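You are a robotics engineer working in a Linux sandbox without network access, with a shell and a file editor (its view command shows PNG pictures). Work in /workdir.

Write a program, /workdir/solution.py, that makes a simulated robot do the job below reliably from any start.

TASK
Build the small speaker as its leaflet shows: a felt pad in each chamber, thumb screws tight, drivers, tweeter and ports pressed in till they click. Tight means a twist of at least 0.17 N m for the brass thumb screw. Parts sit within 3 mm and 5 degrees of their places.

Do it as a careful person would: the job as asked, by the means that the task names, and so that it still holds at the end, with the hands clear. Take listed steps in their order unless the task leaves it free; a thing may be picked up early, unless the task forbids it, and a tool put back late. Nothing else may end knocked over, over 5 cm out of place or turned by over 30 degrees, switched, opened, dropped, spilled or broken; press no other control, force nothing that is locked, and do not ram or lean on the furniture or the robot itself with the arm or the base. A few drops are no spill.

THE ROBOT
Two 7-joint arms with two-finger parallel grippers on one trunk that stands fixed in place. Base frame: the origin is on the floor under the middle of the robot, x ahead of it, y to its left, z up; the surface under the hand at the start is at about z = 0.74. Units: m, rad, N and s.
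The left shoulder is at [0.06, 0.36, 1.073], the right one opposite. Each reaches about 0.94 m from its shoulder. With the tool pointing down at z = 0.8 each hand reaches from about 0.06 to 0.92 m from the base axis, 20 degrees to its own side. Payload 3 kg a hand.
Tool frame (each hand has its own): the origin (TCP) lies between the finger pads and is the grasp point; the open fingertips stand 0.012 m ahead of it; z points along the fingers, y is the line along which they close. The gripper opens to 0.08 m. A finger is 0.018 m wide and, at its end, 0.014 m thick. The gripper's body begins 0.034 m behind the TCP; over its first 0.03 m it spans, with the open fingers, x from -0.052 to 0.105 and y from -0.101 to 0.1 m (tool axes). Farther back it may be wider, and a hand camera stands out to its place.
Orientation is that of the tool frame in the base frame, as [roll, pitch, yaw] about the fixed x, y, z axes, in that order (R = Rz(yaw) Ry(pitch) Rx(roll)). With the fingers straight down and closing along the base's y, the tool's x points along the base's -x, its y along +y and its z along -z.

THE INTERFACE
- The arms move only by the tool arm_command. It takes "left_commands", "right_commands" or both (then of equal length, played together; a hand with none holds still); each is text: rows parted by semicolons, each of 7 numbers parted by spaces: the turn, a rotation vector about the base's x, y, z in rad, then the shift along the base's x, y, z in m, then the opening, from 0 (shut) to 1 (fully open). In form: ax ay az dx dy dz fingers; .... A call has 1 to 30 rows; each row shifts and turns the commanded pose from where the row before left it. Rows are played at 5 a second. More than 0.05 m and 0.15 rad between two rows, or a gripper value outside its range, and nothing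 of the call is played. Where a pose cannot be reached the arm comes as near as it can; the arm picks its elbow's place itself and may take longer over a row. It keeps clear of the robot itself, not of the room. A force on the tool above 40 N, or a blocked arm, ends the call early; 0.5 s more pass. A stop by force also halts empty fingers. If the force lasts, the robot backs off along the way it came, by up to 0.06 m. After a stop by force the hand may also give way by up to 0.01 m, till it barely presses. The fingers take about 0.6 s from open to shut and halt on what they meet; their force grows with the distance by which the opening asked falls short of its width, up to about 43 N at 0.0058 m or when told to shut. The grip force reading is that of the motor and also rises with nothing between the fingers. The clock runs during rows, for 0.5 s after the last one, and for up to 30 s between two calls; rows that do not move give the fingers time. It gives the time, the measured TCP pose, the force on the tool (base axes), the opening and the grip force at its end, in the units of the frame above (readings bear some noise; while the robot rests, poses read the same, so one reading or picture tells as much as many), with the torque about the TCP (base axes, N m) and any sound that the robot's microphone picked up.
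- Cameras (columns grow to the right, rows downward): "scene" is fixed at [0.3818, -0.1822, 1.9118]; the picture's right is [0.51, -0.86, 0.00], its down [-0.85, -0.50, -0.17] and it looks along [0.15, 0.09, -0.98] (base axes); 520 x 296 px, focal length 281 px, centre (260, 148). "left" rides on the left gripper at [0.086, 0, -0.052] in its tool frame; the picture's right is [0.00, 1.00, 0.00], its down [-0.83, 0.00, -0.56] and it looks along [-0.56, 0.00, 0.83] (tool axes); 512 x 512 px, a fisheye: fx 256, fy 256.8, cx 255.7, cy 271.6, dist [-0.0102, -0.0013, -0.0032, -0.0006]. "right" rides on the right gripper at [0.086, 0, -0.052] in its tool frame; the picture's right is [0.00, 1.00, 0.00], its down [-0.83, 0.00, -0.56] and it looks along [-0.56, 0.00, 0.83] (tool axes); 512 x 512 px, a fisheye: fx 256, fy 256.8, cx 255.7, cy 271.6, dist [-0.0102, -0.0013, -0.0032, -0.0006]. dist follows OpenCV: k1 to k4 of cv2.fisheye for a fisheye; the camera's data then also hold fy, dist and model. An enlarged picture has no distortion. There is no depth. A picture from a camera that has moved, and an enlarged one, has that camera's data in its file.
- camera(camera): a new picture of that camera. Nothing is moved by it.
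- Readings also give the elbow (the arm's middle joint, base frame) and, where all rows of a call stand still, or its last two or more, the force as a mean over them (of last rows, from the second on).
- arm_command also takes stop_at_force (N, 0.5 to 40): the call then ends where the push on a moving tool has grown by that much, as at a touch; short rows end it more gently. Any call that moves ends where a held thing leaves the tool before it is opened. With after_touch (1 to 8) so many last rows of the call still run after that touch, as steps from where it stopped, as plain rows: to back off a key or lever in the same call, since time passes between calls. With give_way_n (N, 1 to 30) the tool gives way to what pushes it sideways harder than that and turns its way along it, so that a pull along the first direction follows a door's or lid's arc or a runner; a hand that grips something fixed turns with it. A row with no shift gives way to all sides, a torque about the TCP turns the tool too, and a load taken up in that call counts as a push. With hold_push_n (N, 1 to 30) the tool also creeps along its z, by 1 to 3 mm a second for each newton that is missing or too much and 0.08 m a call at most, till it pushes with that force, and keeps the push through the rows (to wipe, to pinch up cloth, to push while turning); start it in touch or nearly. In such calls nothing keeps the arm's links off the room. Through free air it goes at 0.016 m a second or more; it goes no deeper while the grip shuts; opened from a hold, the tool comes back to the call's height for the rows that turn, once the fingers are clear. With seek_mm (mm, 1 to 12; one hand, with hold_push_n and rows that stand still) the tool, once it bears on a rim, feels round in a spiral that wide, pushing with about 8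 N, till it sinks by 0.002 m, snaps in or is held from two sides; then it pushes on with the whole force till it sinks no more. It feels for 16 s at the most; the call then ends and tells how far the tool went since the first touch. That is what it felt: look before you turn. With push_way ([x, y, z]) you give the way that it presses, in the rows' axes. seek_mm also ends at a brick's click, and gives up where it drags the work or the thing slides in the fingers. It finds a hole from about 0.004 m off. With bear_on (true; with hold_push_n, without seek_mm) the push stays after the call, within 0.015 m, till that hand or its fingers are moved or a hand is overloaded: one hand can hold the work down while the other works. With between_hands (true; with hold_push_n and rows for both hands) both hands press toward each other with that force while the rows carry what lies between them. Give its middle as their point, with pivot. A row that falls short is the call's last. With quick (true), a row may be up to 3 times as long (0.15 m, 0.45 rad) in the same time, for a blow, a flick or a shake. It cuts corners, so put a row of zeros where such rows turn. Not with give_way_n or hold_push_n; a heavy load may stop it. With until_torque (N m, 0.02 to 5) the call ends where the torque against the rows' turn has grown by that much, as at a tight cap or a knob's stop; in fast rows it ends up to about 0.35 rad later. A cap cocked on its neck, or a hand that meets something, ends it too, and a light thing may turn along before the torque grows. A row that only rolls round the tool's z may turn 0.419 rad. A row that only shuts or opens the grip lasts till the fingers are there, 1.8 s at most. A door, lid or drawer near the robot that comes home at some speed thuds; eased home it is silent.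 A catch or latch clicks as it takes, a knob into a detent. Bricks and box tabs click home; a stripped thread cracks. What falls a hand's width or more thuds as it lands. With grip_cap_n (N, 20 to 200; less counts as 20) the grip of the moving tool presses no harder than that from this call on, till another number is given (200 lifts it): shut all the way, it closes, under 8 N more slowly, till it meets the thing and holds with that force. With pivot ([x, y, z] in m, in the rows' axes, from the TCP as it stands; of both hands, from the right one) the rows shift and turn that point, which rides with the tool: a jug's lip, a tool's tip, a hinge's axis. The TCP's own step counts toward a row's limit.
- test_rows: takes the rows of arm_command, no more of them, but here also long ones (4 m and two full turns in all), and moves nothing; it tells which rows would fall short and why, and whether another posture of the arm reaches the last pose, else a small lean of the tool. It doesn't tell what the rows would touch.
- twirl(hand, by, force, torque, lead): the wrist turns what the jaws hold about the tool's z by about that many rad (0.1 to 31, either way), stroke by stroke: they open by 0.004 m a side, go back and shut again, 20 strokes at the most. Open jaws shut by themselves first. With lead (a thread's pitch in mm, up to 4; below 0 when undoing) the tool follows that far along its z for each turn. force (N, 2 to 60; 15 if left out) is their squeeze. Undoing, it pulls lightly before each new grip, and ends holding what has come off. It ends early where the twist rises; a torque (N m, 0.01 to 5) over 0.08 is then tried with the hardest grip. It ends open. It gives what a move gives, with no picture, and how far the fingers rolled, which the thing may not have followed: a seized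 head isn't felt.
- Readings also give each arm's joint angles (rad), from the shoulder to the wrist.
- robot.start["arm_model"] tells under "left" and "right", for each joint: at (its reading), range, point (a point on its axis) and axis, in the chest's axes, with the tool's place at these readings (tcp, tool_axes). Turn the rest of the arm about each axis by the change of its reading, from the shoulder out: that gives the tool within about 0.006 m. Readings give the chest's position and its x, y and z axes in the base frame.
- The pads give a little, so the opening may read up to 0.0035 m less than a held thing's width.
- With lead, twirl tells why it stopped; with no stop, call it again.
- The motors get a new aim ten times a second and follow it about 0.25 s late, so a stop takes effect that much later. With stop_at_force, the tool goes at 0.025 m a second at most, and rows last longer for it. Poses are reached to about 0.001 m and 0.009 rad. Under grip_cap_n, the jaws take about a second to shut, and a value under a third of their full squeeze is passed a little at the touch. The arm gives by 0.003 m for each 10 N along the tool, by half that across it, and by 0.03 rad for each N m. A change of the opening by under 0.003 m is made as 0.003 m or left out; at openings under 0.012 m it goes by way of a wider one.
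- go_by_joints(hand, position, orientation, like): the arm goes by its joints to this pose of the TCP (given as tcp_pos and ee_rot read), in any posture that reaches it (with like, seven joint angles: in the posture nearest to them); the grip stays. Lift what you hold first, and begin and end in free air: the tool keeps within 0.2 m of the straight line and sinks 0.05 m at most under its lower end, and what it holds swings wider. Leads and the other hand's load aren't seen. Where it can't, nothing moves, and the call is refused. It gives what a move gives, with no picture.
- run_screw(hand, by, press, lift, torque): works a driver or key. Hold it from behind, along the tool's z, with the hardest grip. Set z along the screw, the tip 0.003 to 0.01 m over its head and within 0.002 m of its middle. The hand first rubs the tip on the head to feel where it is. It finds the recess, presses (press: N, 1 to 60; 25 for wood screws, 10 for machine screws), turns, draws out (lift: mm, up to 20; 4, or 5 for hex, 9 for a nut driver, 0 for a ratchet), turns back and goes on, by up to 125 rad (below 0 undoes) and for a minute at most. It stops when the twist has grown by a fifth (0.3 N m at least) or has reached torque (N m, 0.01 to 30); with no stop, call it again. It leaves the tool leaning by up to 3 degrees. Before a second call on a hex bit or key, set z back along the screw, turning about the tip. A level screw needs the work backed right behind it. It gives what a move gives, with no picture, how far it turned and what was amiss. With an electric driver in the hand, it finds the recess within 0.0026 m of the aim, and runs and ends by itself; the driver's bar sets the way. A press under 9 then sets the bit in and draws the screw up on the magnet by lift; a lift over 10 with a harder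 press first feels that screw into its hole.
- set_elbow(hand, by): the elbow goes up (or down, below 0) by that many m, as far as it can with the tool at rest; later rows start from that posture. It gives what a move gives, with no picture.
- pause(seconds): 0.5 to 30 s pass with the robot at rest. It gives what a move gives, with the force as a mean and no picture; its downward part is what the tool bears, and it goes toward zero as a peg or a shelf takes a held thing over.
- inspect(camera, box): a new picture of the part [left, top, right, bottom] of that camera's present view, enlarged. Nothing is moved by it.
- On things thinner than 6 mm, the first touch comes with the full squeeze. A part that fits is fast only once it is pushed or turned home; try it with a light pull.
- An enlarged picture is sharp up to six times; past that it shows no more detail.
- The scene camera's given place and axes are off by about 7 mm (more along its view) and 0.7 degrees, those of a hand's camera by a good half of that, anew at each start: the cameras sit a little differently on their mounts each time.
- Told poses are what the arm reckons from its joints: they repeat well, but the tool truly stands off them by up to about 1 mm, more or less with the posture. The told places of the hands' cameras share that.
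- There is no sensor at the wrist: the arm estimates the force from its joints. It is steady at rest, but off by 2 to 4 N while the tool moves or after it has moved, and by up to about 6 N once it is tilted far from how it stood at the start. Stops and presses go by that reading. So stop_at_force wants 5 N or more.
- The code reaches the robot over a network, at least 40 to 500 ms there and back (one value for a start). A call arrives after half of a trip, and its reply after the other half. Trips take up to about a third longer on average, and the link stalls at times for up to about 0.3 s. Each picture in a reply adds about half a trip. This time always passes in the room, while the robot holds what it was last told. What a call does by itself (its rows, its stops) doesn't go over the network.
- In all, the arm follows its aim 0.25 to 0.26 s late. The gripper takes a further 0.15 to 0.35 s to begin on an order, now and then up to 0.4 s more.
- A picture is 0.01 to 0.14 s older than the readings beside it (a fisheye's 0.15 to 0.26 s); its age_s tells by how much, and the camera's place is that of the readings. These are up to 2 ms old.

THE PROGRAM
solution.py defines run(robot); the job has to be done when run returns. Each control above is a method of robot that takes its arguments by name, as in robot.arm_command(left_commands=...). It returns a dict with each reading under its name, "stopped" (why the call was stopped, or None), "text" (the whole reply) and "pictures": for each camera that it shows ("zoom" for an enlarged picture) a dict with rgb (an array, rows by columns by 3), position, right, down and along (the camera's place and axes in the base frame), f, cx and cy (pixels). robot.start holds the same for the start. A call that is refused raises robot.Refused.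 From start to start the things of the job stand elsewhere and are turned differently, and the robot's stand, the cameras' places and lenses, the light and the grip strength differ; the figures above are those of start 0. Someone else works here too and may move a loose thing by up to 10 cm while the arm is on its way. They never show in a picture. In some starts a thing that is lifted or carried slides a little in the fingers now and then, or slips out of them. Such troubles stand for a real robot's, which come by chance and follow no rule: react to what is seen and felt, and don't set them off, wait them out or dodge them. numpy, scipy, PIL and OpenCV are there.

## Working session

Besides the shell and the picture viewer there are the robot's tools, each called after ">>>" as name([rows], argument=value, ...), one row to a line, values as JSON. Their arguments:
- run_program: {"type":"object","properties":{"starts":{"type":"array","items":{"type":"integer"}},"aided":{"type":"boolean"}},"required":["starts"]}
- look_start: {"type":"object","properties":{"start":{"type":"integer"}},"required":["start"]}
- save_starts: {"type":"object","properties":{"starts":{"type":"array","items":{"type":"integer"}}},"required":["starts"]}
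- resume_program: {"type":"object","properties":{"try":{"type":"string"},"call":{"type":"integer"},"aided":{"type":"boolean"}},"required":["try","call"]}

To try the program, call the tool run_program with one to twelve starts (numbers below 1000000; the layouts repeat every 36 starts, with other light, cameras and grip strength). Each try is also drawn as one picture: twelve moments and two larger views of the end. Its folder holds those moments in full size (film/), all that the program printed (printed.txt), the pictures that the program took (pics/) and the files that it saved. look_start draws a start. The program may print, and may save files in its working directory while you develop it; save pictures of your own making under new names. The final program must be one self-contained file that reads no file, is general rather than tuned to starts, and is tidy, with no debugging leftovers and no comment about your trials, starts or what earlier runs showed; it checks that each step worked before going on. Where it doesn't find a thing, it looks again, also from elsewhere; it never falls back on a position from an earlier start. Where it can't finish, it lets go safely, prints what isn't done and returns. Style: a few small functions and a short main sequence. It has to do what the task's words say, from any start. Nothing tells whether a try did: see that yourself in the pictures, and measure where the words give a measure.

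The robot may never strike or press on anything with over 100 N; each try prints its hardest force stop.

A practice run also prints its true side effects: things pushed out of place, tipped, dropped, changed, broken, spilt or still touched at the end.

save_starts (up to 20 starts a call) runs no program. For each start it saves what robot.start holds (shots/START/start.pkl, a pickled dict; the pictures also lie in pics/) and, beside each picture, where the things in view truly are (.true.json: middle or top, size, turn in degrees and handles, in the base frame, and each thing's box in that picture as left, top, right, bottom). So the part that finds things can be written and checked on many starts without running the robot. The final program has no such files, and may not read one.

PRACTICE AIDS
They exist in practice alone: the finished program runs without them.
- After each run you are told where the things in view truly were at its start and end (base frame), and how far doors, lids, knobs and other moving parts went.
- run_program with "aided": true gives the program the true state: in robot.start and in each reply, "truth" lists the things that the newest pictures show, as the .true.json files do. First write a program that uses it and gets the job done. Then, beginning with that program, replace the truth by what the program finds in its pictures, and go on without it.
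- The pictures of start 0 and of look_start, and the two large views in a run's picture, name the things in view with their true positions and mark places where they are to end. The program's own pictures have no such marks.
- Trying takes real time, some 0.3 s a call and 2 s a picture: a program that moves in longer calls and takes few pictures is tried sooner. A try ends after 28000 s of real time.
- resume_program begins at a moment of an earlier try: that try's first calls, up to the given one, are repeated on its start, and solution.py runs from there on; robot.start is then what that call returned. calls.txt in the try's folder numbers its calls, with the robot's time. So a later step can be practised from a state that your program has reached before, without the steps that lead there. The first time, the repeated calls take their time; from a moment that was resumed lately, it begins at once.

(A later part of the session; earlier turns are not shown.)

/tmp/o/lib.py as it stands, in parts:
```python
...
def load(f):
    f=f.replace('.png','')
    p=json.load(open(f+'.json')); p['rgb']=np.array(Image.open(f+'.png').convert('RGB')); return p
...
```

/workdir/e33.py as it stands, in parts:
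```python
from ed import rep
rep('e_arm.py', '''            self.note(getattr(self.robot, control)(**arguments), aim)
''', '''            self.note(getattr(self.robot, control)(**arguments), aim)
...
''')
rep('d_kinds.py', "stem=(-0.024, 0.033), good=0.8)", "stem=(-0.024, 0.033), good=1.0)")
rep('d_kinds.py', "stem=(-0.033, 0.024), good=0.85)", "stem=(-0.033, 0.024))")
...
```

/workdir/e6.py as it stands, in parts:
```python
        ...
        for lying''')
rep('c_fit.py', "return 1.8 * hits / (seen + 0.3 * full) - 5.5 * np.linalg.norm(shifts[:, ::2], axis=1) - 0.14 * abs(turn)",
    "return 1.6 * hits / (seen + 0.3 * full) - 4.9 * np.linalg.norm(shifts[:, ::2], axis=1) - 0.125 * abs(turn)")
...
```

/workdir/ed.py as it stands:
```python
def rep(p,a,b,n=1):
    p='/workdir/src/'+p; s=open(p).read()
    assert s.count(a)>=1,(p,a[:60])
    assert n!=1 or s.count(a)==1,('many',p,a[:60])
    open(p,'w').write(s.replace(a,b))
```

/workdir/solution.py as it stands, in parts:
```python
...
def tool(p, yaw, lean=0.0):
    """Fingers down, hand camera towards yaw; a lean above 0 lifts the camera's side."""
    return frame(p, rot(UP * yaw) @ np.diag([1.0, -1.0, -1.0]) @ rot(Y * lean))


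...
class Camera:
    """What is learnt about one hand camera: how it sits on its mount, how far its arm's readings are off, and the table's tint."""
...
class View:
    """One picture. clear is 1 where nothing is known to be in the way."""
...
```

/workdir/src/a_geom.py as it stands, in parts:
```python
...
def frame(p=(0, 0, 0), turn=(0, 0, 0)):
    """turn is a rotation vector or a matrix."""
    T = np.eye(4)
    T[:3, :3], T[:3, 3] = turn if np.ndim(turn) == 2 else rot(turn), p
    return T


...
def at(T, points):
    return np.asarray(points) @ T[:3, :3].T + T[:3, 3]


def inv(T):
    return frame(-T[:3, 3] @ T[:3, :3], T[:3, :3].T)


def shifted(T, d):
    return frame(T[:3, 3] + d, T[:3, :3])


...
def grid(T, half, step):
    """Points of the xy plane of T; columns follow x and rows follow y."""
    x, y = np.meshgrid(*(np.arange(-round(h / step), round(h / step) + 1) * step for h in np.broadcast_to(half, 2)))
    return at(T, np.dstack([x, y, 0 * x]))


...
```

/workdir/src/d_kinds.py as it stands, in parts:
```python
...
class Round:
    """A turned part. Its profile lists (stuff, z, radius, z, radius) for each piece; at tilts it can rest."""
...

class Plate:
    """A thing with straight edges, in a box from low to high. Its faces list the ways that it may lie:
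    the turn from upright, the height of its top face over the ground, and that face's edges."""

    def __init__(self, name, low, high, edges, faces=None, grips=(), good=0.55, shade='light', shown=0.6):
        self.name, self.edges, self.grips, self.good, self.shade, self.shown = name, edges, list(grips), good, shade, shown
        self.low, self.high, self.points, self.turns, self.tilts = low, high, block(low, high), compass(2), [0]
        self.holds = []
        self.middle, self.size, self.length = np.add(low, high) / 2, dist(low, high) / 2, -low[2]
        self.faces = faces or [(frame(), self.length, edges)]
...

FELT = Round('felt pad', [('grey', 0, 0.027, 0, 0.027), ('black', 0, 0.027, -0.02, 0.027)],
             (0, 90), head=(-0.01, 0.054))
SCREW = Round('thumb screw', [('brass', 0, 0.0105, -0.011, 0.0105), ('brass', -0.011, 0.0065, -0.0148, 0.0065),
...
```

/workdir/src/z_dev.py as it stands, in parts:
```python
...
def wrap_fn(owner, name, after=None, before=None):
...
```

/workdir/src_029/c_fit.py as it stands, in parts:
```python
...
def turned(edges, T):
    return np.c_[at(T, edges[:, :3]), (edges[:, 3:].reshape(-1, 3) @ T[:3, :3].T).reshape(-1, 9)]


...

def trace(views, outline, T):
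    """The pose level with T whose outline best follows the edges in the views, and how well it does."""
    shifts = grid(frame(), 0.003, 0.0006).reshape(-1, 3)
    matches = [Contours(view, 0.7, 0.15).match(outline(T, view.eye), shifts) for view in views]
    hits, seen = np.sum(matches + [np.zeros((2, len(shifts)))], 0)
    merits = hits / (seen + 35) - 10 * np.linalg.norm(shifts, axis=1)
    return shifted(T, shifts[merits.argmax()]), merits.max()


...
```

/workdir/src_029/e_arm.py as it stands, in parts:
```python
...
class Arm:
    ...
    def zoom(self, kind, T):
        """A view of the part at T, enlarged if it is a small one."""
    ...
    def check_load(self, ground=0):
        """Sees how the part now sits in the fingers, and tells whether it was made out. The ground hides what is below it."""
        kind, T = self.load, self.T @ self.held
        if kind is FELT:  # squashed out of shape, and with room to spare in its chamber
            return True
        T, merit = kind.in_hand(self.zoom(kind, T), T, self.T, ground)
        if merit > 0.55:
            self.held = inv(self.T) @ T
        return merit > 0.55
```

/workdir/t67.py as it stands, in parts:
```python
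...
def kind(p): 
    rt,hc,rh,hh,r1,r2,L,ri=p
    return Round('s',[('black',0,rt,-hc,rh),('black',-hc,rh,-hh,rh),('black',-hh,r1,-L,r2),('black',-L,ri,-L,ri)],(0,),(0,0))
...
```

```bash
cd /workdir && python -c "
import pickle,numpy as np
np.set_printoptions(precision=2,suppress=True)
O,meta=pickle.load(open('felt.pkl','rb')); O=np.array([o for o,m in zip(O,meta) if m[0]!='025_start48']); O=O[O[:,10]<3]
for s in (1,-1):
    a=np.c_[O[:,1]-O[:,3]-O[:,5]-s*O[:,8],O[:,2]-O[:,4]+O[:,6]-s*O[:,9]]; print(s,np.median(a,0),a.std(0),len(a))
"; grep -n "lower" -B0 -A6 runs/029_start21/log.txt | sed -n 18,48p | cut -c1-230; cat src/g_move.py | sed -n 1,144p
```

```text
1 [ 0.62 -0.56] [1.9  1.45] 50
-1 [ 0.01 -0.85] [2.09 1.64] 50
156-  #106 arm_c2 t334.0 L p[0.5185,0.0198,0.8411] F[0.1,1.8,-1.5] w0.0637 q7 1.489   || [0.794, 0.431, -0.152, 2.145, 0.14, 0.571, 1.489] || rot[-3.138, -0.013, -2.189] g0.0 M[-0.37, 0.0, 0.14]
157-> finished [ 0.     0.    -0.071]
158-  #107 arm_c12 t337.7 L p[0.6049,0.0195,0.9273] F[-2.2,0.9,-0.4] w0.0637 q7 0.553   || [0.583, 0.447, -0.026, 1.833, 0.019, 0.871, 0.553] || rot[3.14, -0.007, -3.135] g0.0 M[-0.28, -0.08, -0.02]
159-  #108 camera left
160-< finished 1s True
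161-> fetch ===== felt pad (2 to go) after call 108
--
186:< lower 0s True part [0.6048 0.0131 0.8412] target [0.6042 0.0132 0.7692]
187-  #125 arm_c2 t380.5 L p[0.6041,0.012,0.8373] F[-0.2,1.5,-0.3] w0.0637 q7 0.892   || [0.733, 0.62, -0.178, 1.826, 0.175, 0.723, 0.892] || rot[3.138, -0.016, -2.703] g0.0 M[-0.27, -0.05, -0.13]
188-> finished [-0.085  0.    -0.071]
189-  #126 arm_c8 t383.4 L p[0.69,0.012,0.9272] F[0.5,0.7,-2.0] w0.0637 q7 0.461   || [0.597, 0.682, -0.119, 1.447, 0.089, 1.021, 0.461] || rot[-3.141, -0.003, -3.138] g0.1 M[-0.37, 0.24, -0.02]
190-  #127 camera left
191-< finished 1s True
192-> fetch ===== felt pad (1 to go) after call 127
--
234:< lower 0s True part [0.4355 0.0283 0.8439] target [0.4343 0.029  0.7694]
235-  #154 arm_c2 t461.8 L p[0.4353,0.0264,0.8422] F[-1.8,0.4,0.8] w0.0637 q7 -1.302   || [0.346, 0.302, 0.356, 2.382, -0.23, 0.492, -1.302] || rot[-3.136, -0.005, 0.946] g0.1 M[-0.11, -0.06, 0.17]
236-> finished [ 0.085  0.    -0.071]
237-  #155 arm_c21 t467.4 L p[0.52,0.0266,0.929] F[-0.1,-0.6,-1.5] w0.0637 q7 0.648   || [0.534, 0.246, 0.096, 2.143, -0.03, 0.752, 0.648] || rot[-3.14, 0.0, -3.142] g0.1 M[-0.01, 0.1, 0.01]
238-  #156 camera left
239-< finished 1s True
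240-> fetch ===== baffle (1 to go) after call 156
--
269:< lower 0s True part [0.5196 0.0219 0.8411] target [0.5189 0.0217 0.8402]
270-  #176 arm_c2 t529.2 R p[0.4875,0.0247,0.8424] F[-0.8,-0.4,-1.3] w0.0437 q7 -0.3   || [0.035, 0.595, 0.724, 2.049, -0.639, 0.789, -0.3] || rot[-3.14, -0.077, -1.67] g0.2 M[0.24, 0.02, 0.14]
271-> finished [0. 0. 0.]
272-  #177 arm_c6 t531.4 R p[0.4859,0.0248,0.9021] F[-0.8,0.0,-0.3] w0.0697 q7 -0.497   || [-0.105, 0.471, 0.862, 2.105, -0.508, 0.784, -0.497] || rot[3.14, 0.0, -1.569] g0.1 M[0.15, 0.03, 0.16]
273-  #178 camera right
274-< sight 2s True [0.5194 0.0218 0.8406] yaw 174.5 tilt 0 
275-  #179 camera right
--
# ---------------------------------------------------------------- choosing poses and getting there

def options(bench, arm, poses, shapes, costs, slack=0.0, margin=0.003):
    """Yields (cost, index, pose) for the poses that the arm can take, cheapest first.

    shapes gives the points that must stay clear for each pose; to that end it may be raised by up to slack."""
    tight, roomy, ranked = bench.relief(margin), bench.relief(margin + 0.01), []
    for i, (T, shape, cost) in enumerate(zip(poses, shapes, costs)):
        lean, stretch = angle(T[:3, 2], -UP), arm.chain.stretch(T)
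        if lean < 1.1 and stretch < 0.718 and dist(at(T, -UP * 0.1), bench.other(arm).home[:3, 3]) > 0.42:
            points = at(T, shape)
            rise = max(lift(tight, points) + 0.0015, 0)
            cost += 2 * lean + 20 * max(stretch - 0.635, 0) + 0.5 * abs(T[1, 3] - arm.home[1, 3]) + 30 * rise
            cost += 0.6 * (lift(roomy, points) > rise + 0.002) + 0.15 * T[0, 0]
            ranked += [(cost, i, shifted(T, UP * rise))] if rise <= slack else []
    return (option for option in sorted(ranked, key=lambda option: option[:2]) if reaches(arm, option[2], tight, 0.05))


def elbow_room(arm, q, relief):
    """How far, up to 0.085 m, the middles of the elbow and the forearm keep from everything in this posture."""
    rooms = np.linspace(0, 0.085, 18)
    points = arm.chain.limbs(q)[:, None] + rooms[:, None, None, None] * np.r_[np.eye(3), -np.eye(3)]
    return rooms[lift(relief, points).max(1) < 0].max(initial=0)


def reaches(arm, T, relief, back):
    """Whether the arm can take this pose, and the one so far back from it."""
    postures = (arm.chain.posture(pose) for pose in (T, backed(T, back)))
    return all(easy and elbow_room(arm, q, relief) > 0.08 for q, easy in postures)


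def drift(arm, q, poses, relief):
    """The postures that the arm takes from q on through the poses, as long as they are good or getting better."""
    least, postures = elbow_room(arm, q, relief) - 0.003, []
    for T in poses:
        q, least = arm.chain.track(q, T), min(least + 0.001, 0.073)
        if not arm.chain.sound(q) or elbow_room(arm, q, relief) < least:
            break
        postures.append(q)
    return postures


def cheapest(choices, what):
    """choices pairs each arm with its options. Returns the arm, the index and the pose of the best."""
    firsts = [(cost, arm, i, T) for arm, ranked in choices for cost, i, T in islice(ranked, 1)]
    if not firsts:
        raise Mishap(f'no hand gets to {what}')
    return min(firsts, key=lambda first: first[0])[1:]


def route(bench, arm, goal):
    """Corners of the way to the goal. It avoids tall things; with a load, also the speaker and the table's edge."""
    ends, tall = (arm.aim[:2, 3], goal[:2, 3]), bench.relief(0.12)
    if bench.cabinet is None or dist(*ends) < 0.05:
        return np.array(ends)
    ring = at(bench.cabinet, [(x, y, 0) for x in (-0.21, -0.1, 0, 0.1, 0.21) for y in (-0.12, 0, 0.12) if y or abs(x) > 0.2])
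    small = arm.load is not None and arm.load is not BAFFLE

    def cost(corners):
        way = np.vstack([np.linspace(a, b, int(dist(a, b) / 0.01) + 2) for a, b in zip(corners, corners[1:])])
        inside = (np.abs(at(inv(bench.cabinet), np.insert(way, 2, 0, axis=1))[:, :2]) < (0.19, 0.1)).all(1)
        far = np.abs(np.linalg.norm(way - arm.chain.points[0, :2], axis=1) - 0.53) > 0.23
        return (1 + 20 * (far | (under(tall, way) > 0.92)) + 5 * small * (inside | (way[:, 0] < bench.low[0] + 0.09))).sum()

    return min((np.array([ends[0], *via, ends[1]]) for n in range(3) for via in product(ring[:, :2], repeat=n)), key=cost)


def turn_about(bench, arm, q, start, goal):
    """A way by the joints from the posture q at start to the usual one at or over the goal, all of it clear.

    Returns the pose to go to first and that posture, or None."""
    bare, roomy, shape = bench.relief(0), bench.relief(0.015), arm.shape()
    least = min(0.068, elbow_room(arm, q, bare))
    for off_wall in (0, 0.06):
        first = q
        for up in np.arange(0, 0.28, 0.03):
            raised, above = (shifted(T, (0, off_wall, up)) for T in (start, goal))
            first, (usual, easy) = arm.chain.track(first, raised), arm.chain.posture(above)
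            if elbow_room(arm, first, bare) < least:
                break
            if easy and all(elbow_room(arm, step, bare) >= least and lift(roomy, at(arm.chain.forward(step)[0], shape)) < -0.01
                            for step in np.linspace(first, usual, 16)[1:]):
                return raised, usual
    return None


def glide(bench, arm, poses, then):
    """Follows the poses. If there, or in the poses that are then to come, the arm would drift into a bad posture,
    it is put into its usual one where that helps most."""
    relief = bench.relief(0)
    onward = lambda q, ahead: drift(arm, q, [*ahead, *then], relief)

    def changes(postures):
        """Ways to go by the joints from before pose n to pose m, which is the same one or the last."""
        ways, usual = [], lru_cache(None)(lambda m: arm.chain.posture(poses[m]))
        ends = lru_cache(None)(lambda m: m + len(onward(usual(m)[0], poses[m:])) if usual(m)[1] else 0)
        for n, q in enumerate((postures or [arm.q])[:len(poses) - 1], 1):
            crowded = dist(poses[n][:3, 3], bench.other(arm).p) < 0.25
            ways += [(-ends(m), m > n, crowded, dist(usual(m)[0], q), n, m, q) for m in {n, len(poses) - 1} if ends(m) > len(postures) + 1]
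        return ((n, m, *way) for *_, n, m, q in sorted(ways) if (way := turn_about(bench, arm, q, poses[n - 1], poses[m])))

    while len(postures := onward(arm.q, poses)) < len(poses) + len(then) and (change := next(changes(postures), None)):
        n, m, raised, usual = change
        arm.move(*poses[:n], raised)
        arm.go_by_joints(usual)
        poses = poses[m:]
    rooms = [elbow_room(arm, q, relief) for q in accumulate([*poses, *then], arm.chain.track, initial=arm.q)]
    if min(rooms) < min(0.058, rooms[0]):
        raise Mishap(f'the {arm.side} elbow has no room')
    arm.move(*poses)


def travel(bench, arm, goal, then=(), alone=True):
    """Takes the hand to the goal over all that is in the way; a load is carried low."""
    if alone:
        park(bench, bench.other(arm))
    corners = route(bench, arm, goal)
    lengths = np.r_[0, np.cumsum(np.linalg.norm(np.diff(corners, axis=0), axis=1) + 1e-6)]
    orientation, turn = arm.chain.turning(arm.q, arm.aim, goal)
    shares = np.linspace(0, 1, int(max(lengths[-1] / 0.028, turn / 0.13)) + 2)
    poses = [frame([*(np.interp(s * lengths[-1], lengths, c) for c in corners.T), 0], orientation(s)) for s in shares]
    relief, shape = np.clip(bench.relief(0.025), TABLE + (0.045 if arm.load else 0.11), 1.02), arm.shape()
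    heights = np.array([lift(relief, at(T, shape)) + 0.015 for T in poses])
    heights = np.max([heights, np.r_[heights[1:], 0], np.r_[0, heights[:-1]]], 0)
    heights = np.maximum(heights, arm.aim[2, 3] + (goal[2, 3] - arm.aim[2, 3]) * (shares ** 4 if arm.load else shares))
    heights = np.minimum(np.maximum.accumulate(heights), np.maximum.accumulate(heights[::-1])[::-1])
    off_wall = [max(bench.low[1] + 0.015 - at(T, shape)[:, 1].min(), 0) for T in poses]
    poses = [shifted(T, (0, y, z)) for T, y, z in zip(poses, off_wall, heights)]
    leg = lambda T, to: [frame(p, T[:3, :3]) for p in np.linspace(T[:3, 3], to[:3, 3], int(dist(T, to) / 0.034) + 2)]
    glide(bench, arm, leg(arm.aim, poses[0])[1:-1] + poses + leg(goal, poses[-1])[-2::-1], then)


def park(bench, arm):
    """Takes the hand out of the other's way; by the joints, if the straight way fails."""
    if dist(arm.p, arm.home[:3, 3]) > 0.02:
        try:
            travel(bench, arm, arm.home, alone=False)
        except Mishap:
            if not (way := turn_about(bench, arm, arm.q, arm.aim, arm.home)):
                raise
            arm.follow([way[0]])
            arm.go_by_joints(way[1])
```

```bash
cd /workdir && cat > e1.py <<'EOF'
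from ed import rep
rep('c_fit.py','''def trace(views, outline, T):
    """The pose level with T whose outline best follows the edges in the views, and how well it does."""
    shifts = grid(frame(), 0.003, 0.0006).reshape(-1, 3)''','''def trace(views, outline, T, half=0.003):
    """The pose level with T whose outline best follows the edges in the views, and how well it does."""
    shifts = grid(frame(), half, 0.0006).reshape(-1, 3)''')
rep('d_kinds.py','''class Plate:
    """A thing''','''class Soft(Round):
    """A turned part that the jaws squash."""

    def in_hand(self, view, T, about, ground):
        squash = about @ np.diag([0.93, 0.7, 1, 1]) @ inv(about)
        outline = lambda T, eye: turned(self.outline(T, at(np.linalg.inv(squash), eye)), squash)
        T, merit = trace([view], outline, shifted(T, -about[:3, 1] * (inv(about) @ T)[1, 3]), 0.009)
        return T, merit + 0.35


class Plate:
    """A thing''')
rep('d_kinds.py',"FELT = Round('felt pad', [('grey', 0, 0.027, 0, 0.027), ('black', 0, 0.027, -0.02, 0.027)],\n             (0, 90), head=(-0.01, 0.054))",
"FELT = Soft('felt pad', [('grey', 0, 0.027, 0, 0.027), ('black', 0, 0.027, -0.02, 0.027)], (0, 90), head=(-0.01, 0.054))")
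rep('e_arm.py','''        kind, T = self.load, self.T @ self.held
        if kind is FELT:  # squashed out of shape, and with room to spare in its chamber
            return True
        T, merit = kind.in_hand(self.zoom(kind, T), T, self.T, ground)
        if merit > 0.55:
            self.held = inv(self.T) @ T
        return merit > 0.55''','''        kind, T = self.load, self.T @ self.held
        T, merit = kind.in_hand(self.zoom(kind, T), T, self.T, ground)
        if merit > 0.55:
            self.held = inv(self.T) @ T
        return merit > 0.55 or kind is FELT  # felt has room to spare in its chamber''')
EOF
python e1.py && cat src/a_geom.py | sed -n 1,60p && cat src/z_dev.py | cut -c1-200 | sed -n 1,118p
```

```text
"""Builds the small speaker: braces, felt pads, baffle, thumb screws, drivers, tweeter and ports.

The hand cameras find everything. A part that lies the wrong way up is passed from hand to hand.
A part that slips or does not seat is looked for and fetched again.
Units are m, rad and N; a pose is a 4 x 4 matrix in the base frame.
"""
import time
from collections import namedtuple
from contextlib import suppress
from copy import copy
from functools import lru_cache
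from itertools import accumulate, cycle, islice, product

import cv2
import numpy as np
from scipy.optimize import least_squares
from scipy.spatial import cKDTree
from scipy.spatial.transform import Rotation

PI = np.pi
X, Y, UP = np.eye(3)
TABLE, FLOOR, RIM = 0.74, 0.749, 0.84  # heights of the table and of the cabinet's floor and rim


class Mishap(Exception):
    """A step went wrong in a way that another attempt may mend."""


class Missing(Exception):
    """A step cannot be done."""


# ---------------------------------------------------------------- frames

def rot(v):
    return cv2.Rodrigues(np.asarray(v, float))[0]


def rotvec(R):
    return Rotation.from_matrix(R).as_rotvec()


def unit(v):
    return v / np.maximum(np.linalg.norm(v, axis=-1, keepdims=True), 1e-12)


def dist(a, b):
    return float(np.linalg.norm(np.asarray(a) - b))


def angle(a, b):
    return float(np.arccos(np.clip(np.dot(a, b), -1, 1)))


def swing(a, b):
    """The shortest turn from direction a to direction b."""
    return unit(np.cross(a, b)) * angle(a, b)


def wrap(a, period=2 * PI):


# ======== dev only
import pickle, functools, traceback
np.set_printoptions(precision=4, suppress=True, linewidth=220)
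LOG = open('log.txt', 'w')
def log(*a):
    print(*a, file=LOG, flush=True)
SPY = None
TN = {'felt pad': 'felt', 'thumb screw': 'brass thumb screw', 'driver': 'cone driver', 'tweeter': 'dome tweeter', 'port': 'port tube', 'brace': 'window brace', 'baffle': 'small baffle', 'cabinet': 'sp
class Spy:
    def __init__(s, robot, n=0):
        s._r = robot; s.start = robot.start; s.Refused = robot.Refused; s.n = n; s.truth = robot.start.get('truth', []); s.all = {}; s.truths = {}
    def __getattr__(s, name):
        if name.startswith('_'): raise AttributeError(name)
        def f(**kw):
            s.n += 1
            opts = {k: v for k, v in kw.items() if not k.endswith('_commands') and k not in ('like', 'orientation', 'position', 'hand')}
            try: r = getattr(s._r, name)(**kw)
            except s.Refused as e:
                log(f'  #{s.n} {name} {opts} REFUSED {e}'); raise
            if name in ('camera', 'inspect'):
                s.truth = r.get('truth', []); s.truths[s.n] = s.truth; pickle.dump(s.truths, open('truths.pkl', 'wb'))
                for t in s.truth: s.all[t['name'], tuple(t['centre'])] = t
                log(f'  #{s.n} {name} {kw["camera"]}'); return r
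            extra = [l for l in r['text'].split('\n') if not l.startswith(('left_', 'right_', 'chest', 'time_s', 'left joints', 'right joints', 'stops so far'))]
            hs = [h for h in ('left', 'right') if kw.get('hand') == h or h + '_commands' in kw]
            extra = [l.split('; the commanded')[0].replace('the force on the tool changed by as much as was asked', 'TOUCH') for l in extra]
            rows = sum(v.count(';') + 1 for k, v in kw.items() if k.endswith('_commands'))
            st = ' '.join(f"{h[0].upper()} p{r[h+'_tcp_pos']} F{r[h+'_ft_force']} w{r[h+'_opening']} q7 {r[h+'_joint angles'][6]}" for h in hs if h + '_tcp_pos' in r)
            log(f"  #{s.n} {name[:5]}{rows or ''} t{r.get('time_s')} {st} {opts or ''} {extra or ''}".replace(', ', ',') + ' || ' + ' '.join(str(r.get(h + '_joint angles')) + ' || rot' + str(r.get(h +
            return r
        return f
def show(T):
    return f"{T[:3,3].round(4)} yaw {np.degrees(heading(T[:3,0])):.1f} tilt {np.degrees(angle(T[:3,2],UP)):.0f}"
def vs(kind, T):
    c = at(T, kind.middle); tt = [t for t in SPY.truth if TN.get(kind.name, '?') in t['name'] and 'rack' not in t['name']]
    if not tt: return ''
    t = min(tt, key=lambda t: dist(t['centre'], c))
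    return f"[err {np.round((c - t['centre']) * 1000, 1)} true tilt {t['tilt']} yaw {t['yaw']}]"
def wrap_fn(owner, name, after=None, before=None):
    fn = owner[name] if isinstance(owner, dict) else getattr(owner, name)
    @functools.wraps(fn)
    def g(*a, **k):
        t0 = time.process_time()
        if before: log(f'> {name}', before(*a, **k))
        try: r = fn(*a, **k)
        except (Mishap, Missing) as e:
            if not getattr(e, 'told', 0): log(f'!! {name}: {e}'); e.told = 1
            raise
        if after: log(f'< {name} {time.process_time() - t0:.0f}s', after(r, *a, **k))
        return r
    owner.__setitem__(name, g) if isinstance(owner, dict) else setattr(owner, name, g)
KINDS = {k.name: k for k in (BRACE, FELT, BAFFLE, SCREW, DRIVER, TWEETER, PORT)}
def save_state(b, tag):
    d = dict(b.__dict__); d.pop('arms'); d['views'] = []
    d['leads'] = {k.name: v for k, v in b.leads.items()}; d['fitted'] = [(k.name, s) for k, s in b.fitted]
    pickle.dump(dict(bench=d, cams=[(a.camera.mount, a.camera.wood) for a in b.arms], offset=b.arms[0].camera.offset, start=FIRST, n=SPY.n, truth=list(SPY.all.values())), open(f'state_{tag}.pkl', 'wb'
def load_state(b, st):
    d = dict(st['bench']); d['leads'] = {KINDS[k]: v for k, v in d['leads'].items()}; d['fitted'] = [(KINDS[k], s) for k, s in d['fitted']]
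    b.__dict__.update(d)
    for a, (m, w) in zip(b.arms, st['cams']): a.camera.mount, a.camera.wood = m, w
    b.arms[0].camera.offset = st.get('offset', np.zeros(3))
G = globals()
lean = lambda T: f"lean {np.degrees(angle(T[:3,2],-UP)):.0f} cam {np.degrees(heading(T[:3,0])):.0f}"
wrap_fn(G, 'calibrate', after=lambda r, b, a, *_: f"{a.side} {a.camera.mount} {show(b.cabinet)} {vs(CABINET, b.cabinet)}")
wrap_fn(G, 'best_found', before=lambda k, f, n=1: f"{k.name} {[(round(float(m), 2), show(T)) for m, T in f[:n + 1]]}")
wrap_fn(G, 'learn_bench', after=lambda r, b: f"low {b.low} blocks {[show(T) for T, _ in b.blocks]}")
wrap_fn(Bench, 'search', after=lambda r, b, k, *a: f"{k.name} " + ' | '.join(f"{m:.2f} {T[:3,3].round(3)} t{np.degrees(angle(T[:3,2],UP)):.0f}" for m, T in r[:6]))
wrap_fn(G, 'locate', after=lambda T, b, k: f"{show(T)} {vs(k, T)}")
wrap_fn(G, 'plan', after=lambda r, b, k, T, s: "NONE" if r is None else f"{r[0].side} final {r[1].final} w {r[1].width} {lean(T @ r[1].G)}" + (f" meet {r[2][1][:3,3].round(3)} giver {lean(r[2][1] @ r[
wrap_fn(G, 'fetch', before=lambda b, k, s: (save_state(b, SPY.n), f"===== {k.name} ({len(s)} to go) after call {SPY.n}")[1])
wrap_fn(G, 'sight', after=lambda r, b, a, c: f"{r} {show(b.cabinet)} {vs(BAFFLE if c else CABINET, b.cabinet)}")
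wrap_fn(Arm, 'check_load', after=lambda r, a, *_, **k: f"{r} held {a.held[:3,3].round(4)} z {a.held[:3,2].round(3)} {vs(a.load, a.T @ a.held)}")
wrap_fn(G, 'slide', after=lambda r, v, o, T, a: f"merit {r[1]:.2f} moved {np.round((inv(a) @ r[0] - inv(a) @ T)[:3,3] * 1000, 1)} turned {np.degrees(angle(r[0][:3,2], T[:3,2])):.0f}")
wrap_fn(Arm, 'go_by_joints', before=lambda a, q: f'{a.side} {a.q} -> {q}')
wrap_fn(G, 'glide')
wrap_fn(G, 'find_speaker', after=lambda r, b, v, c: f'{r} {show(b.cabinet)}')
wrap_fn(G, 'align_arms', after=lambda r, b: b.arms[0].camera.offset)
wrap_fn(G, 'lower', after=lambda r, b, a, T, e: f"{r} part {(a.T @ a.held)[:3,3].round(4)} target {T[:3,3].round(4)}")
wrap_fn(Plate, 'in_hand', after=lambda r, k, v, T, a, g: f"merit {r[1]:.2f} moved {np.round((inv(a) @ r[0] - inv(a) @ T)[:3,3] * 1000, 1)} turned {np.degrees(angle(r[0][:3,2], T[:3,2])):.0f}")
wrap_fn(Arm, 'grasp', after=lambda r, a, k, T, g: f"held {a.held[:3,3].round(4)} z {a.held[:3,2].round(3)}")
for n in ('insert', 'hand_over', 'lay_down', 'free_hands', 'survey', 'drag'): wrap_fn(G, n, before=lambda *a: '')
wrap_fn(G, 'finished', before=lambda b, k, s, f: s[:3, 3], after=lambda r, *a: r)
for cls in (Round, Plate):
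    def logged(fit):
        def g(self, views, T, free, *a, **k):
            r = fit(self, views, T, free, *a, **k)
            who = traceback.extract_stack(limit=2)[0].name
            if who in ('pick', 'sight', 'hover'): log(f"  fit {who} {self.name} merit {r[1]:.2f} moved {np.round((r[0][:3,3] - T[:3,3]) * 1000, 1)} turned {np.degrees(rotvec(r[0][:3,:3] @ T[:3,:3].T))
            return r
        return g
    cls.fit = logged(cls.fit)
class Abort(Exception): pass
LIMIT = [7]
def count(fn):
    def g(*a):
        LIMIT[0] -= 1
        if LIMIT[0] < 0: save_state(a[0], SPY.n); raise Abort()
        return fn(*a)
    return g
free_hands = count(free_hands)
def progress(fn):
    def g(*a):
        r = fn(*a)
        if r: LIMIT[0] = 6
        return r
    return g
finished = progress(finished)
real_run = run
def run(robot):
    global SPY, FIRST
    SPY = Spy(robot); FIRST = robot.start
    try: dev_run(SPY)
    except Abort: print('ABORT')
    except Exception:
        log(traceback.format_exc()); print(traceback.format_exc()[-120:])
dev_run = real_run
```

```bash
cd /workdir && cat src/f_bench.py src/h_look.py
```

```text
# ---------------------------------------------------------------- the bench

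CELL = 0.002
MAP = grid(level(0.65, 0, TABLE), (0.55, 0.74), CELL)


def cells(points):
    return np.clip(((points[..., :2] - MAP[0, 0, :2]) / CELL).round(), 0, np.array(MAP.shape[1::-1]) - 1).astype(np.int32)


def under(relief, points):
    return relief[tuple(np.moveaxis(cells(points), -1, 0)[::-1])]


def lift(relief, points):
    """By how much the points would have to rise to clear the relief."""
    return (under(relief, points) - points[..., 2]).max(-1)


def widened(relief, margin):
    return cv2.dilate(relief, np.ones((2 * round(margin / CELL) + 1,) * 2))


def easel(T):
    """The boxes that enclose a leaflet which leans back from its foot at T."""
    depths = np.r_[0:0.02:0.004, 0.02:0.06:0.01, 0.06:0.13:0.02, 0.2]
    return [box for a, b in zip(depths, depths[1:]) for box in tiles(T, (-0.212, -b, 0), (0.212, -a, min(2.05 * b, 0.28)))]


class Bench:
    """What is known about the table and the things on it."""

    def __init__(self, arms):
        self.arms, self.views = arms, []
        self.cabinet, self.closed = None, False  # closed tells that the baffle is on
        self.low, self.high = np.array([0.25, -0.55]), np.array([1.0, 0.5])  # the part of the table in use
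        self.clutter, self.foreign = np.zeros((2,) + MAP.shape[:2], bool)  # foreign marks the things of the next kit
        self.blocks = []  # (top frame, half size) of low blocks that things may lie on
        self.tall = []  # boxes round the leaflets
        self.leads = {}  # for each kind, poses where loose parts were seen
        self.fitted = []  # (kind, seat)
        self.in_vain = []  # (name, place) where a hand did not get the part that seemed to lie there

    def other(self, arm):
        return self.arms[arm is self.arms[0]]

    def bodies(self):
        """All known things as convex clouds; small loose parts count as clutter."""
        bodies = list(self.tall)
        for T, (x, y) in self.blocks:
            bodies += tiles(T, (-x, -y, TABLE - T[2, 3]), (x, y, 0))
        for kind in (BRACE, BAFFLE):
            for T in self.leads.get(kind, []):
                bodies += kind.bodies(T)
        return bodies + self.speaker()

    def speaker(self):
        if self.cabinet is None:
            return []
        bodies = tiles(self.cabinet, CABINET.low, (0.16, 0.07, 0 if self.closed else FLOOR - RIM))
        for side in (1, -1):
            bodies += tiles(self.cabinet, (-0.16, 0.0613 * side - 0.0087, -0.1), (0.16, 0.0613 * side + 0.0087, 0))
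            bodies += tiles(self.cabinet, (0.1513 * side - 0.0087, -0.07, -0.1), (0.1513 * side + 0.0087, 0.07, 0))
        return bodies + self.parts()

    def parts(self):
        """The fitted parts that are in sight."""
        return [at(self.cabinet @ seat, kind.points).clip([-9, -9, RIM if self.closed else FLOOR], 9)
                for kind, seat in self.fitted if (seat[2, 3] > 0) == self.closed and kind is not BAFFLE]

    def front(self):
        """The baffle as it looks now: fitted parts cover the edges of their holes, and black ones show against the wood."""
        front = copy(BAFFLE)
        for kind, seat in self.fitted:
            if seat[2, 3] > 0:
                radius = kind.points[:, 0].max()
                front.edges = front.edges[np.linalg.norm(front.edges[:, :2] - seat[:2, 3], axis=1) > radius]
                for z, side in ((0, 1), (seat[2, 3], -1)) if kind in (DRIVER, PORT) else ():
                    rim = ring(*seat[:2, 3], z, radius)
                    front.edges = np.r_[front.edges, np.c_[rim[:, :9], side * rim[:, 6:9]]]
        return front

    def relief(self, margin):
        """The height of all that stands on the table, widened by the margin."""
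        relief = np.full(self.clutter.shape, TABLE, np.float32)
        for body in sorted(self.bodies(), key=lambda body: body[:, 2].max()):
            cv2.fillConvexPoly(relief, cv2.convexHull(cells(body)), body[:, 2].max())
        relief[self.clutter & (relief < TABLE + 0.001)] = TABLE + 0.04
        relief[MAP[..., 1] < self.low[1]] = 2
        return widened(relief, margin)

    def masked(self, views, ground=TABLE, height=0.0):
        """The views without the leaflets, the fitted parts and all else that stands higher than this over the ground."""
        bodies = [body.clip([-9, -9, ground], 9) for body in self.bodies() if body[:, 2].max() > ground + height + 0.004]
        return [view.without(*bodies, *self.tall, *self.parts()) for view in views]

    def see_clutter(self, views):
        """Marks what does not look like bare table in any view that shows it."""
        seen, bare = np.zeros((2,) + self.clutter.shape, bool)
        for view in self.masked(views):
            signs, clear = view.signs(MAP + UP * 0.008, blur=30)
            shown = (clear > 0) & (unit(view.eye - MAP)[..., 2] > 0.6)
            seen, bare = seen | shown, bare | shown & (np.max(list(signs.values()), 0) < 0)
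        odd = cv2.morphologyEx((seen & ~bare).astype(np.uint8), cv2.MORPH_OPEN, np.ones((3, 3)))
        self.clutter = np.where(seen, odd > 0, self.clutter)

    def see_edges(self):
        """Finds the table's near edge, and its right edge, where a wall stands."""
        x, y = MAP[0, :, 0], MAP[:, 0, 1]
        off_x = self.clutter[(y > -0.45) & (y < 0.4)].mean(0) > 0.6
        off_y = self.clutter[:, (x > 0.4) & (x < 0.85)].mean(1) > 0.6
        self.low = np.array([x[off_x & (x < 0.4)].max(initial=0.2), y[off_y & (y < -0.45)].max(initial=-0.66)])

    def grounds(self, spot, reach):
        """The level places within reach of the spot that a part may lie on, as (frame, half size)."""
        low, high = np.maximum(spot[:2] - reach, self.low + 0.01), np.minimum(spot[:2] + reach, self.high)
        tops = self.blocks + [(T, BAFFLE.high[:2]) for T in self.leads.get(BAFFLE, [])]
        if self.cabinet is not None:
            tops += [(shifted(self.cabinet, UP * z), CABINET.high[:2]) for z in ((0,) if self.closed else (0, -0.015))]
        table = [(level(*(low + high) / 2, TABLE), (high - low) / 2)] if (high - low > 0.02).all() else []
        return table + [(T, half) for T, half in tops if (np.abs(at(inv(T), spot)[:2]) < np.add(half, reach)).all()]

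    def search(self, kind, views, spot, reach):
        """The loose parts of this kind near the spot, as (merit, pose), best first."""
        found, handicap = [], lambda T: 0.15 * self.failures(kind, T)
        for plane, half in self.grounds(spot, reach):
            ground = plane[2, 3]
            shown = self.masked(views, ground, 0.4 * kind.length)
            for merit, T in find(kind, shown, plane, half, handicap)[:6]:
                near = best_views(shown, at(T, kind.middle))
                askew, better = kind.fit(near, T, FREE, ground=ground)
                merit, T = max((merit, T), (better - 0.12 - handicap(askew), askew), key=lambda fit: fit[0])
                T, sharp = trace(near, kind.outline, T) if isinstance(kind, Round) else (T, 0)
                found.append((merit + sharp / 2 - self.doubt(kind, T, spot, ground), T))
        return distinct(kind, found)

    def failures(self, kind, T):
        return sum(name == kind.name and dist(at(T, kind.middle), place) < 0.015 for name, place in self.in_vain)

    def doubt(self, kind, T, expected, ground):
        """How much speaks against a loose part lying at T. The empty holes in the baffle look much like parts."""
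        floor = TABLE if ground > RIM - 0.02 or (kind is SCREW and T[2, 2] > 0.9) else ground  # it may stand in a hole
        point, sunk = at(T, kind.middle), max(floor - 0.004 - at(T, kind.points)[:, 2].min(), 0)
        outside = (point[:2] < self.low + 0.008).any() or (point[:2] > self.high).any() or under(self.foreign, point)
        on_top = (point[2] > RIM - 0.02) * (0.1 if kind in (SCREW, BRACE, BAFFLE) else 0.2)
        return on_top - 0.06 * (dist(point, expected) < 0.012) + 30 * sunk + outside

    def free_spots(self):
        """Places on the table with room for a hand all round, that both arms reach."""
        room = cv2.distanceTransform((self.relief(0) < TABLE + 0.001).astype(np.uint8), cv2.DIST_L2, 3) * CELL
        spots = grid(level(0.54, 0, TABLE), (0.12, 0.32), 0.02).reshape(-1, 3)
        merit = np.minimum(under(room, spots), 0.12) - lift(self.relief(0.1), spots[:, None]) - 0.1 * np.abs(spots[:, 1])
        return spots[np.argsort(-merit)]


# ---------------------------------------------------------------- finding things

def look_from(bench, eye, yaw=PI, arms=None):
    """A view from as near the given place as a hand camera gets."""
    steps = (0, 0.04, -0.04, 0.08, -0.08, 0.12, -0.12, 0.17, -0.17, 0.22, -0.22, 0.28, -0.28, -0.35)
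    poses = [tool(eye + (x, y, z - 0.052), yaw) @ frame(-X * 0.086) for x, y, z in product(steps, steps, (0, 0.05))]
    costs = [30 * dist(at(T, (0.086, 0, -0.052)), eye) for T in poses]
    arm, _, T = cheapest([(arm, options(bench, arm, poses, [arm.shape()] * len(poses), costs, margin=0.03))
                          for arm in arms or bench.arms], 'a place to look from')
    travel(bench, arm, T)
    return arm, arm.look()


def look_round(bench, spot):
    """Three views of the spot from different sides."""
    eye = np.r_[spot[:2], max(spot[2] + 0.2, 0.99)]
    arm, first = look_from(bench, eye - (0.1, 0, 0))
    return [first] + [look_from(bench, eye + (0.01, y, 0), arms=[arm])[1] for y in (0.07, -0.07)]


def survey(bench):
    """Views of the whole table; each survey takes them from other places."""
    shift = np.random.default_rng(len(bench.views)).uniform(-0.04, 0.04, 3) * bool(bench.views)
    views = []
    for arm, (a, b) in zip(bench.arms, ((0.36, 0.1), (-0.36, -0.1))):
        for x, y in ((0.34, a), (0.64, a), (0.64, b), (0.34, b)):
            views.append(look_from(bench, shift + (x, y, 1.1), arms=[arm])[1])
        points = grid(level(0.55, 0, TABLE), (0.2, 0.42), 0.01)
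        arm.camera.wood = np.median(np.vstack([v.sample(v.tint, points)[v.sample(v.clear, points) > 0.99] for v in views[-4:]]), 0)
    bench.views = bench.views[-8:] + views
    return views


def calibrate(bench, arm):
    """Finds the cabinet and, from three sides of it, how the camera sits on its mount."""
    middle, outward = bench.cabinet[:3, 3], heading(bench.cabinet[:3, 3] - arm.chain.points[0])
    views = [look_from(bench, at(tool(middle + UP * 0.13, outward + yaw), (0.07, 0, -0.052)), outward + yaw, [arm])[1]
             for yaw in (3.6, 1.8, 0.1)]
    guess = next(CABINET.guesses(views, level(*middle[:2], TABLE), 0.14), bench.cabinet)
    fits = [CABINET.fit_near([view], guess, FLAT + np.eye(6)[2]) for view in views]
    rough = np.linalg.lstsq(np.vstack([np.c_[X, Y, -view.T[:3, :3]] for view in views]),
                            np.concatenate([T[:3, 3] - UP * RIM for T, _ in fits]), rcond=None)[0]
    yaw, shift = heading(max(fits, key=lambda fit: fit[1])[0][:3, 0]), arm.camera.mount[:3] + rough[2:]

    def place(x):
        arm.camera.mount = x[3:] + [*shift, 0, 0, 0]
        for view in views:
            view.settle()
        return level(*rough[:2] + x[:2], RIM, yaw + x[2])

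    x, share = fit_edges(views, CABINET.edges, place, [0.02, 0.02, 0.05, 0.004, 0.004, 0.008, 0.004, 0.004, 0.004], 0.005)
    bench.cabinet = place(x)
    if share < 0.85:
        raise Mishap('the cabinet was not made out')


def align_arms(bench):
    """Calibrates both cameras, and makes the left arm's readings agree with the right's on where the cabinet is."""
    left, right = bench.arms
    calibrate(bench, right)
    first = bench.cabinet
    calibrate(bench, left)
    if np.linalg.norm(gap := first[:3, 3] - bench.cabinet[:3, 3]) < 0.005:  # or else someone has moved it
        bench.cabinet, left.camera.offset = first, left.camera.offset + gap
        left.play(STILL)


def best_found(kind, found, n=1):
    if len(found) < n or found[n - 1][0] < 0.45:
        raise Mishap(f'the {kind.name} was not found')
    return [T for _, T in found[:n]]


def learn_bench(bench):
    """Looks the table over and finds the big things on it."""
    bench.cabinet, bench.blocks, bench.tall, bench.leads = None, [], [], {}
    views, table, half = survey(bench), level(0.63, 0, TABLE), (0.38, 0.5)
    bench.cabinet = next(CABINET.guesses(views, table, half))
    align_arms(bench)
    for view in views:
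        view.settle()
    for y in (0, 0.7):  # this kit's leaflet and its neighbour's
        leaflet, = best_found(LEAFLET, find(LEAFLET, bench.masked(views), level(0.86, y, TABLE), (0.12, 0.25)))
        bench.tall += easel(level(*leaflet[:2, 3], TABLE, heading(leaflet[:3, 0])))
    bench.high[1] = leaflet[1, 3] - 0.17
    baffle, = best_found(BAFFLE, find(BAFFLE, bench.masked(views), shifted(table, UP * 0.022), half))
    bench.leads[BAFFLE] = [baffle]
    bench.blocks.append((shifted(baffle, -UP * 0.012), (0.048, 0.055)))
    a, b = best_found(BRACE, [(merit, T) for merit, T in find(BRACE, bench.masked(views), table, half) if T[2, 2] > 0.9], 2)
    bench.leads[BRACE] = [a, b]
    bench.blocks.append((level(*(a[:2, 3] + b[:2, 3]) / 2, TABLE + 0.027, heading(a[:3, 0])), (0.065, 0.05)))
    bench.blocks += [(T, HOLDER.high[:2]) for merit, T in find(HOLDER, bench.masked(views), table, half)[:1] if merit > HOLDER.good]
    bench.see_clutter(views)
    bench.see_edges()
    bench.foreign = widened(1.0 * (bench.clutter & (MAP[..., 1] > leaflet[1, 3] - 0.31)), 0.006) > 0


def find_speaker(bench, views, closed):
    """Finds the speaker in the views, in case it has been moved. Tells whether it was made out."""
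    kind, old = bench.front() if closed else CABINET, level(*bench.cabinet[:2, 3], RIM, heading(bench.cabinet[:3, 0]))
    views = best_views(views, old[:3, 3])
    guesses = [T @ level(0, 0, 0, PI * (T[:3, 0] @ old[:3, 0] < 0))
               for T in (old, *kind.guesses(views, level(*old[:2, 3], RIM - kind.length), 0.14))]
    T, merit = kind.fit_near(views, max((kind.fit(views, guess, FLAT) for guess in guesses), key=lambda fit: fit[1])[0])
    if merit > 0.55:
        bench.cabinet = T
    return merit > 0.55


def locate(bench, kind):
    """The pose of a loose part of this kind: where one was last seen, or else anywhere on the table."""
    for leniency in (1, 0.85, 0.7, 0.55):
        if not bench.leads.get(kind):
            views = bench.views[-8:]
            if kind in bench.leads:
                find_speaker(bench, views := survey(bench), bench.closed)
            found = bench.search(kind, views, np.array([0.6, 0, TABLE]), 0.7)
            bench.leads[kind] = [T for merit, T in found[:5] if merit > 0.5 * leniency * kind.good]
        while bench.leads[kind]:
            spot = at(bench.leads[kind].pop(0), kind.middle)
            views = look_round(bench, spot)
            if spot[2] > RIM - 0.03:
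                find_speaker(bench, views, bench.closed)
            for merit, T in bench.search(kind, views, spot, 0.13):
                middle = at(T, kind.middle)
                if merit > leniency * kind.good and all(dist(middle, at(known, kind.middle)) > 0.015 for known in bench.leads[kind]):
                    bench.see_clutter([view.without(at(T, 1.25 * (kind.points - kind.middle) + kind.middle)) for view in views])
                    bench.clutter[np.linalg.norm(MAP[..., :2] - middle[:2], axis=2) < min(kind.size, 0.04) + 0.006] = False
                    return T
    raise Missing(f'no loose {kind.name} was found')


def sight(bench, arm, closed):
    """Finds the speaker afresh from where the hand is, and tells whether it did. A look from higher up settles a doubt."""
    kind, old = BAFFLE if closed else CABINET, level(*bench.cabinet[:2, 3], RIM, heading(bench.cabinet[:3, 0]))
    here, (T, merit) = arm.aim, kind.fit_near([arm.look().without(*bench.parts())], old)
    if merit < kind.good:
        _, view = look_from(bench, old[:3, 3] + UP * 0.24, heading(here[:3, 0]), [arm])
        if not find_speaker(bench, [view], closed) or merit < 0.3 or dist(T[:3, 3], bench.cabinet[:3, 3]) > 0.005:
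            return False
        travel(bench, arm, here)
    bench.cabinet = T
    return True
```

```bash
cd /workdir && cat > t103.py <<'EOF'
from lib import *
rows=pickle.load(open('felt2.pkl','rb')); out=[]
for (d,n,w,held,vd,cd,c,tilt) in rows:
    v=View.__new__(View); v.__dict__.update(vd); v.camera=Camera(); v.camera.__dict__.update(cd)
    seen,m=FELT.in_hand(v,v.tool@held,v.tool,0); out.append((*(at(seen,FELT.middle)-c)[:2]*1000,m))
o=np.array(out); print(np.median(o,0),o.std(0),(o[:,2]>0.55).mean())
EOF
python t103.py && python - <<'EOF'
from ed import rep
rep('z_dev.py',"wrap_fn(Arm, 'grasp',","wrap_fn(Soft, 'in_hand', after=lambda r, k, v, T, a, g: f\"felt merit {r[1]:.2f} moved {np.round((inv(a) @ r[0] - inv(a) @ T)[:3,3] * 1000, 1)}\")\nwrap_fn(Arm, 'grasp',")
EOF
./build.sh dev && python -c "import solution" && rm -f log.txt && rm -rf src_032 && cp -r src src_032 && tail -3 solution.py
```

```text
[0.089  0.0707 0.738 ] [1.1051 1.0311 0.0973] 0.9558823529411765
1860 solution.py
    except Exception:
        log(traceback.format_exc()); print(traceback.format_exc()[-120:])
dev_run = real_run
```

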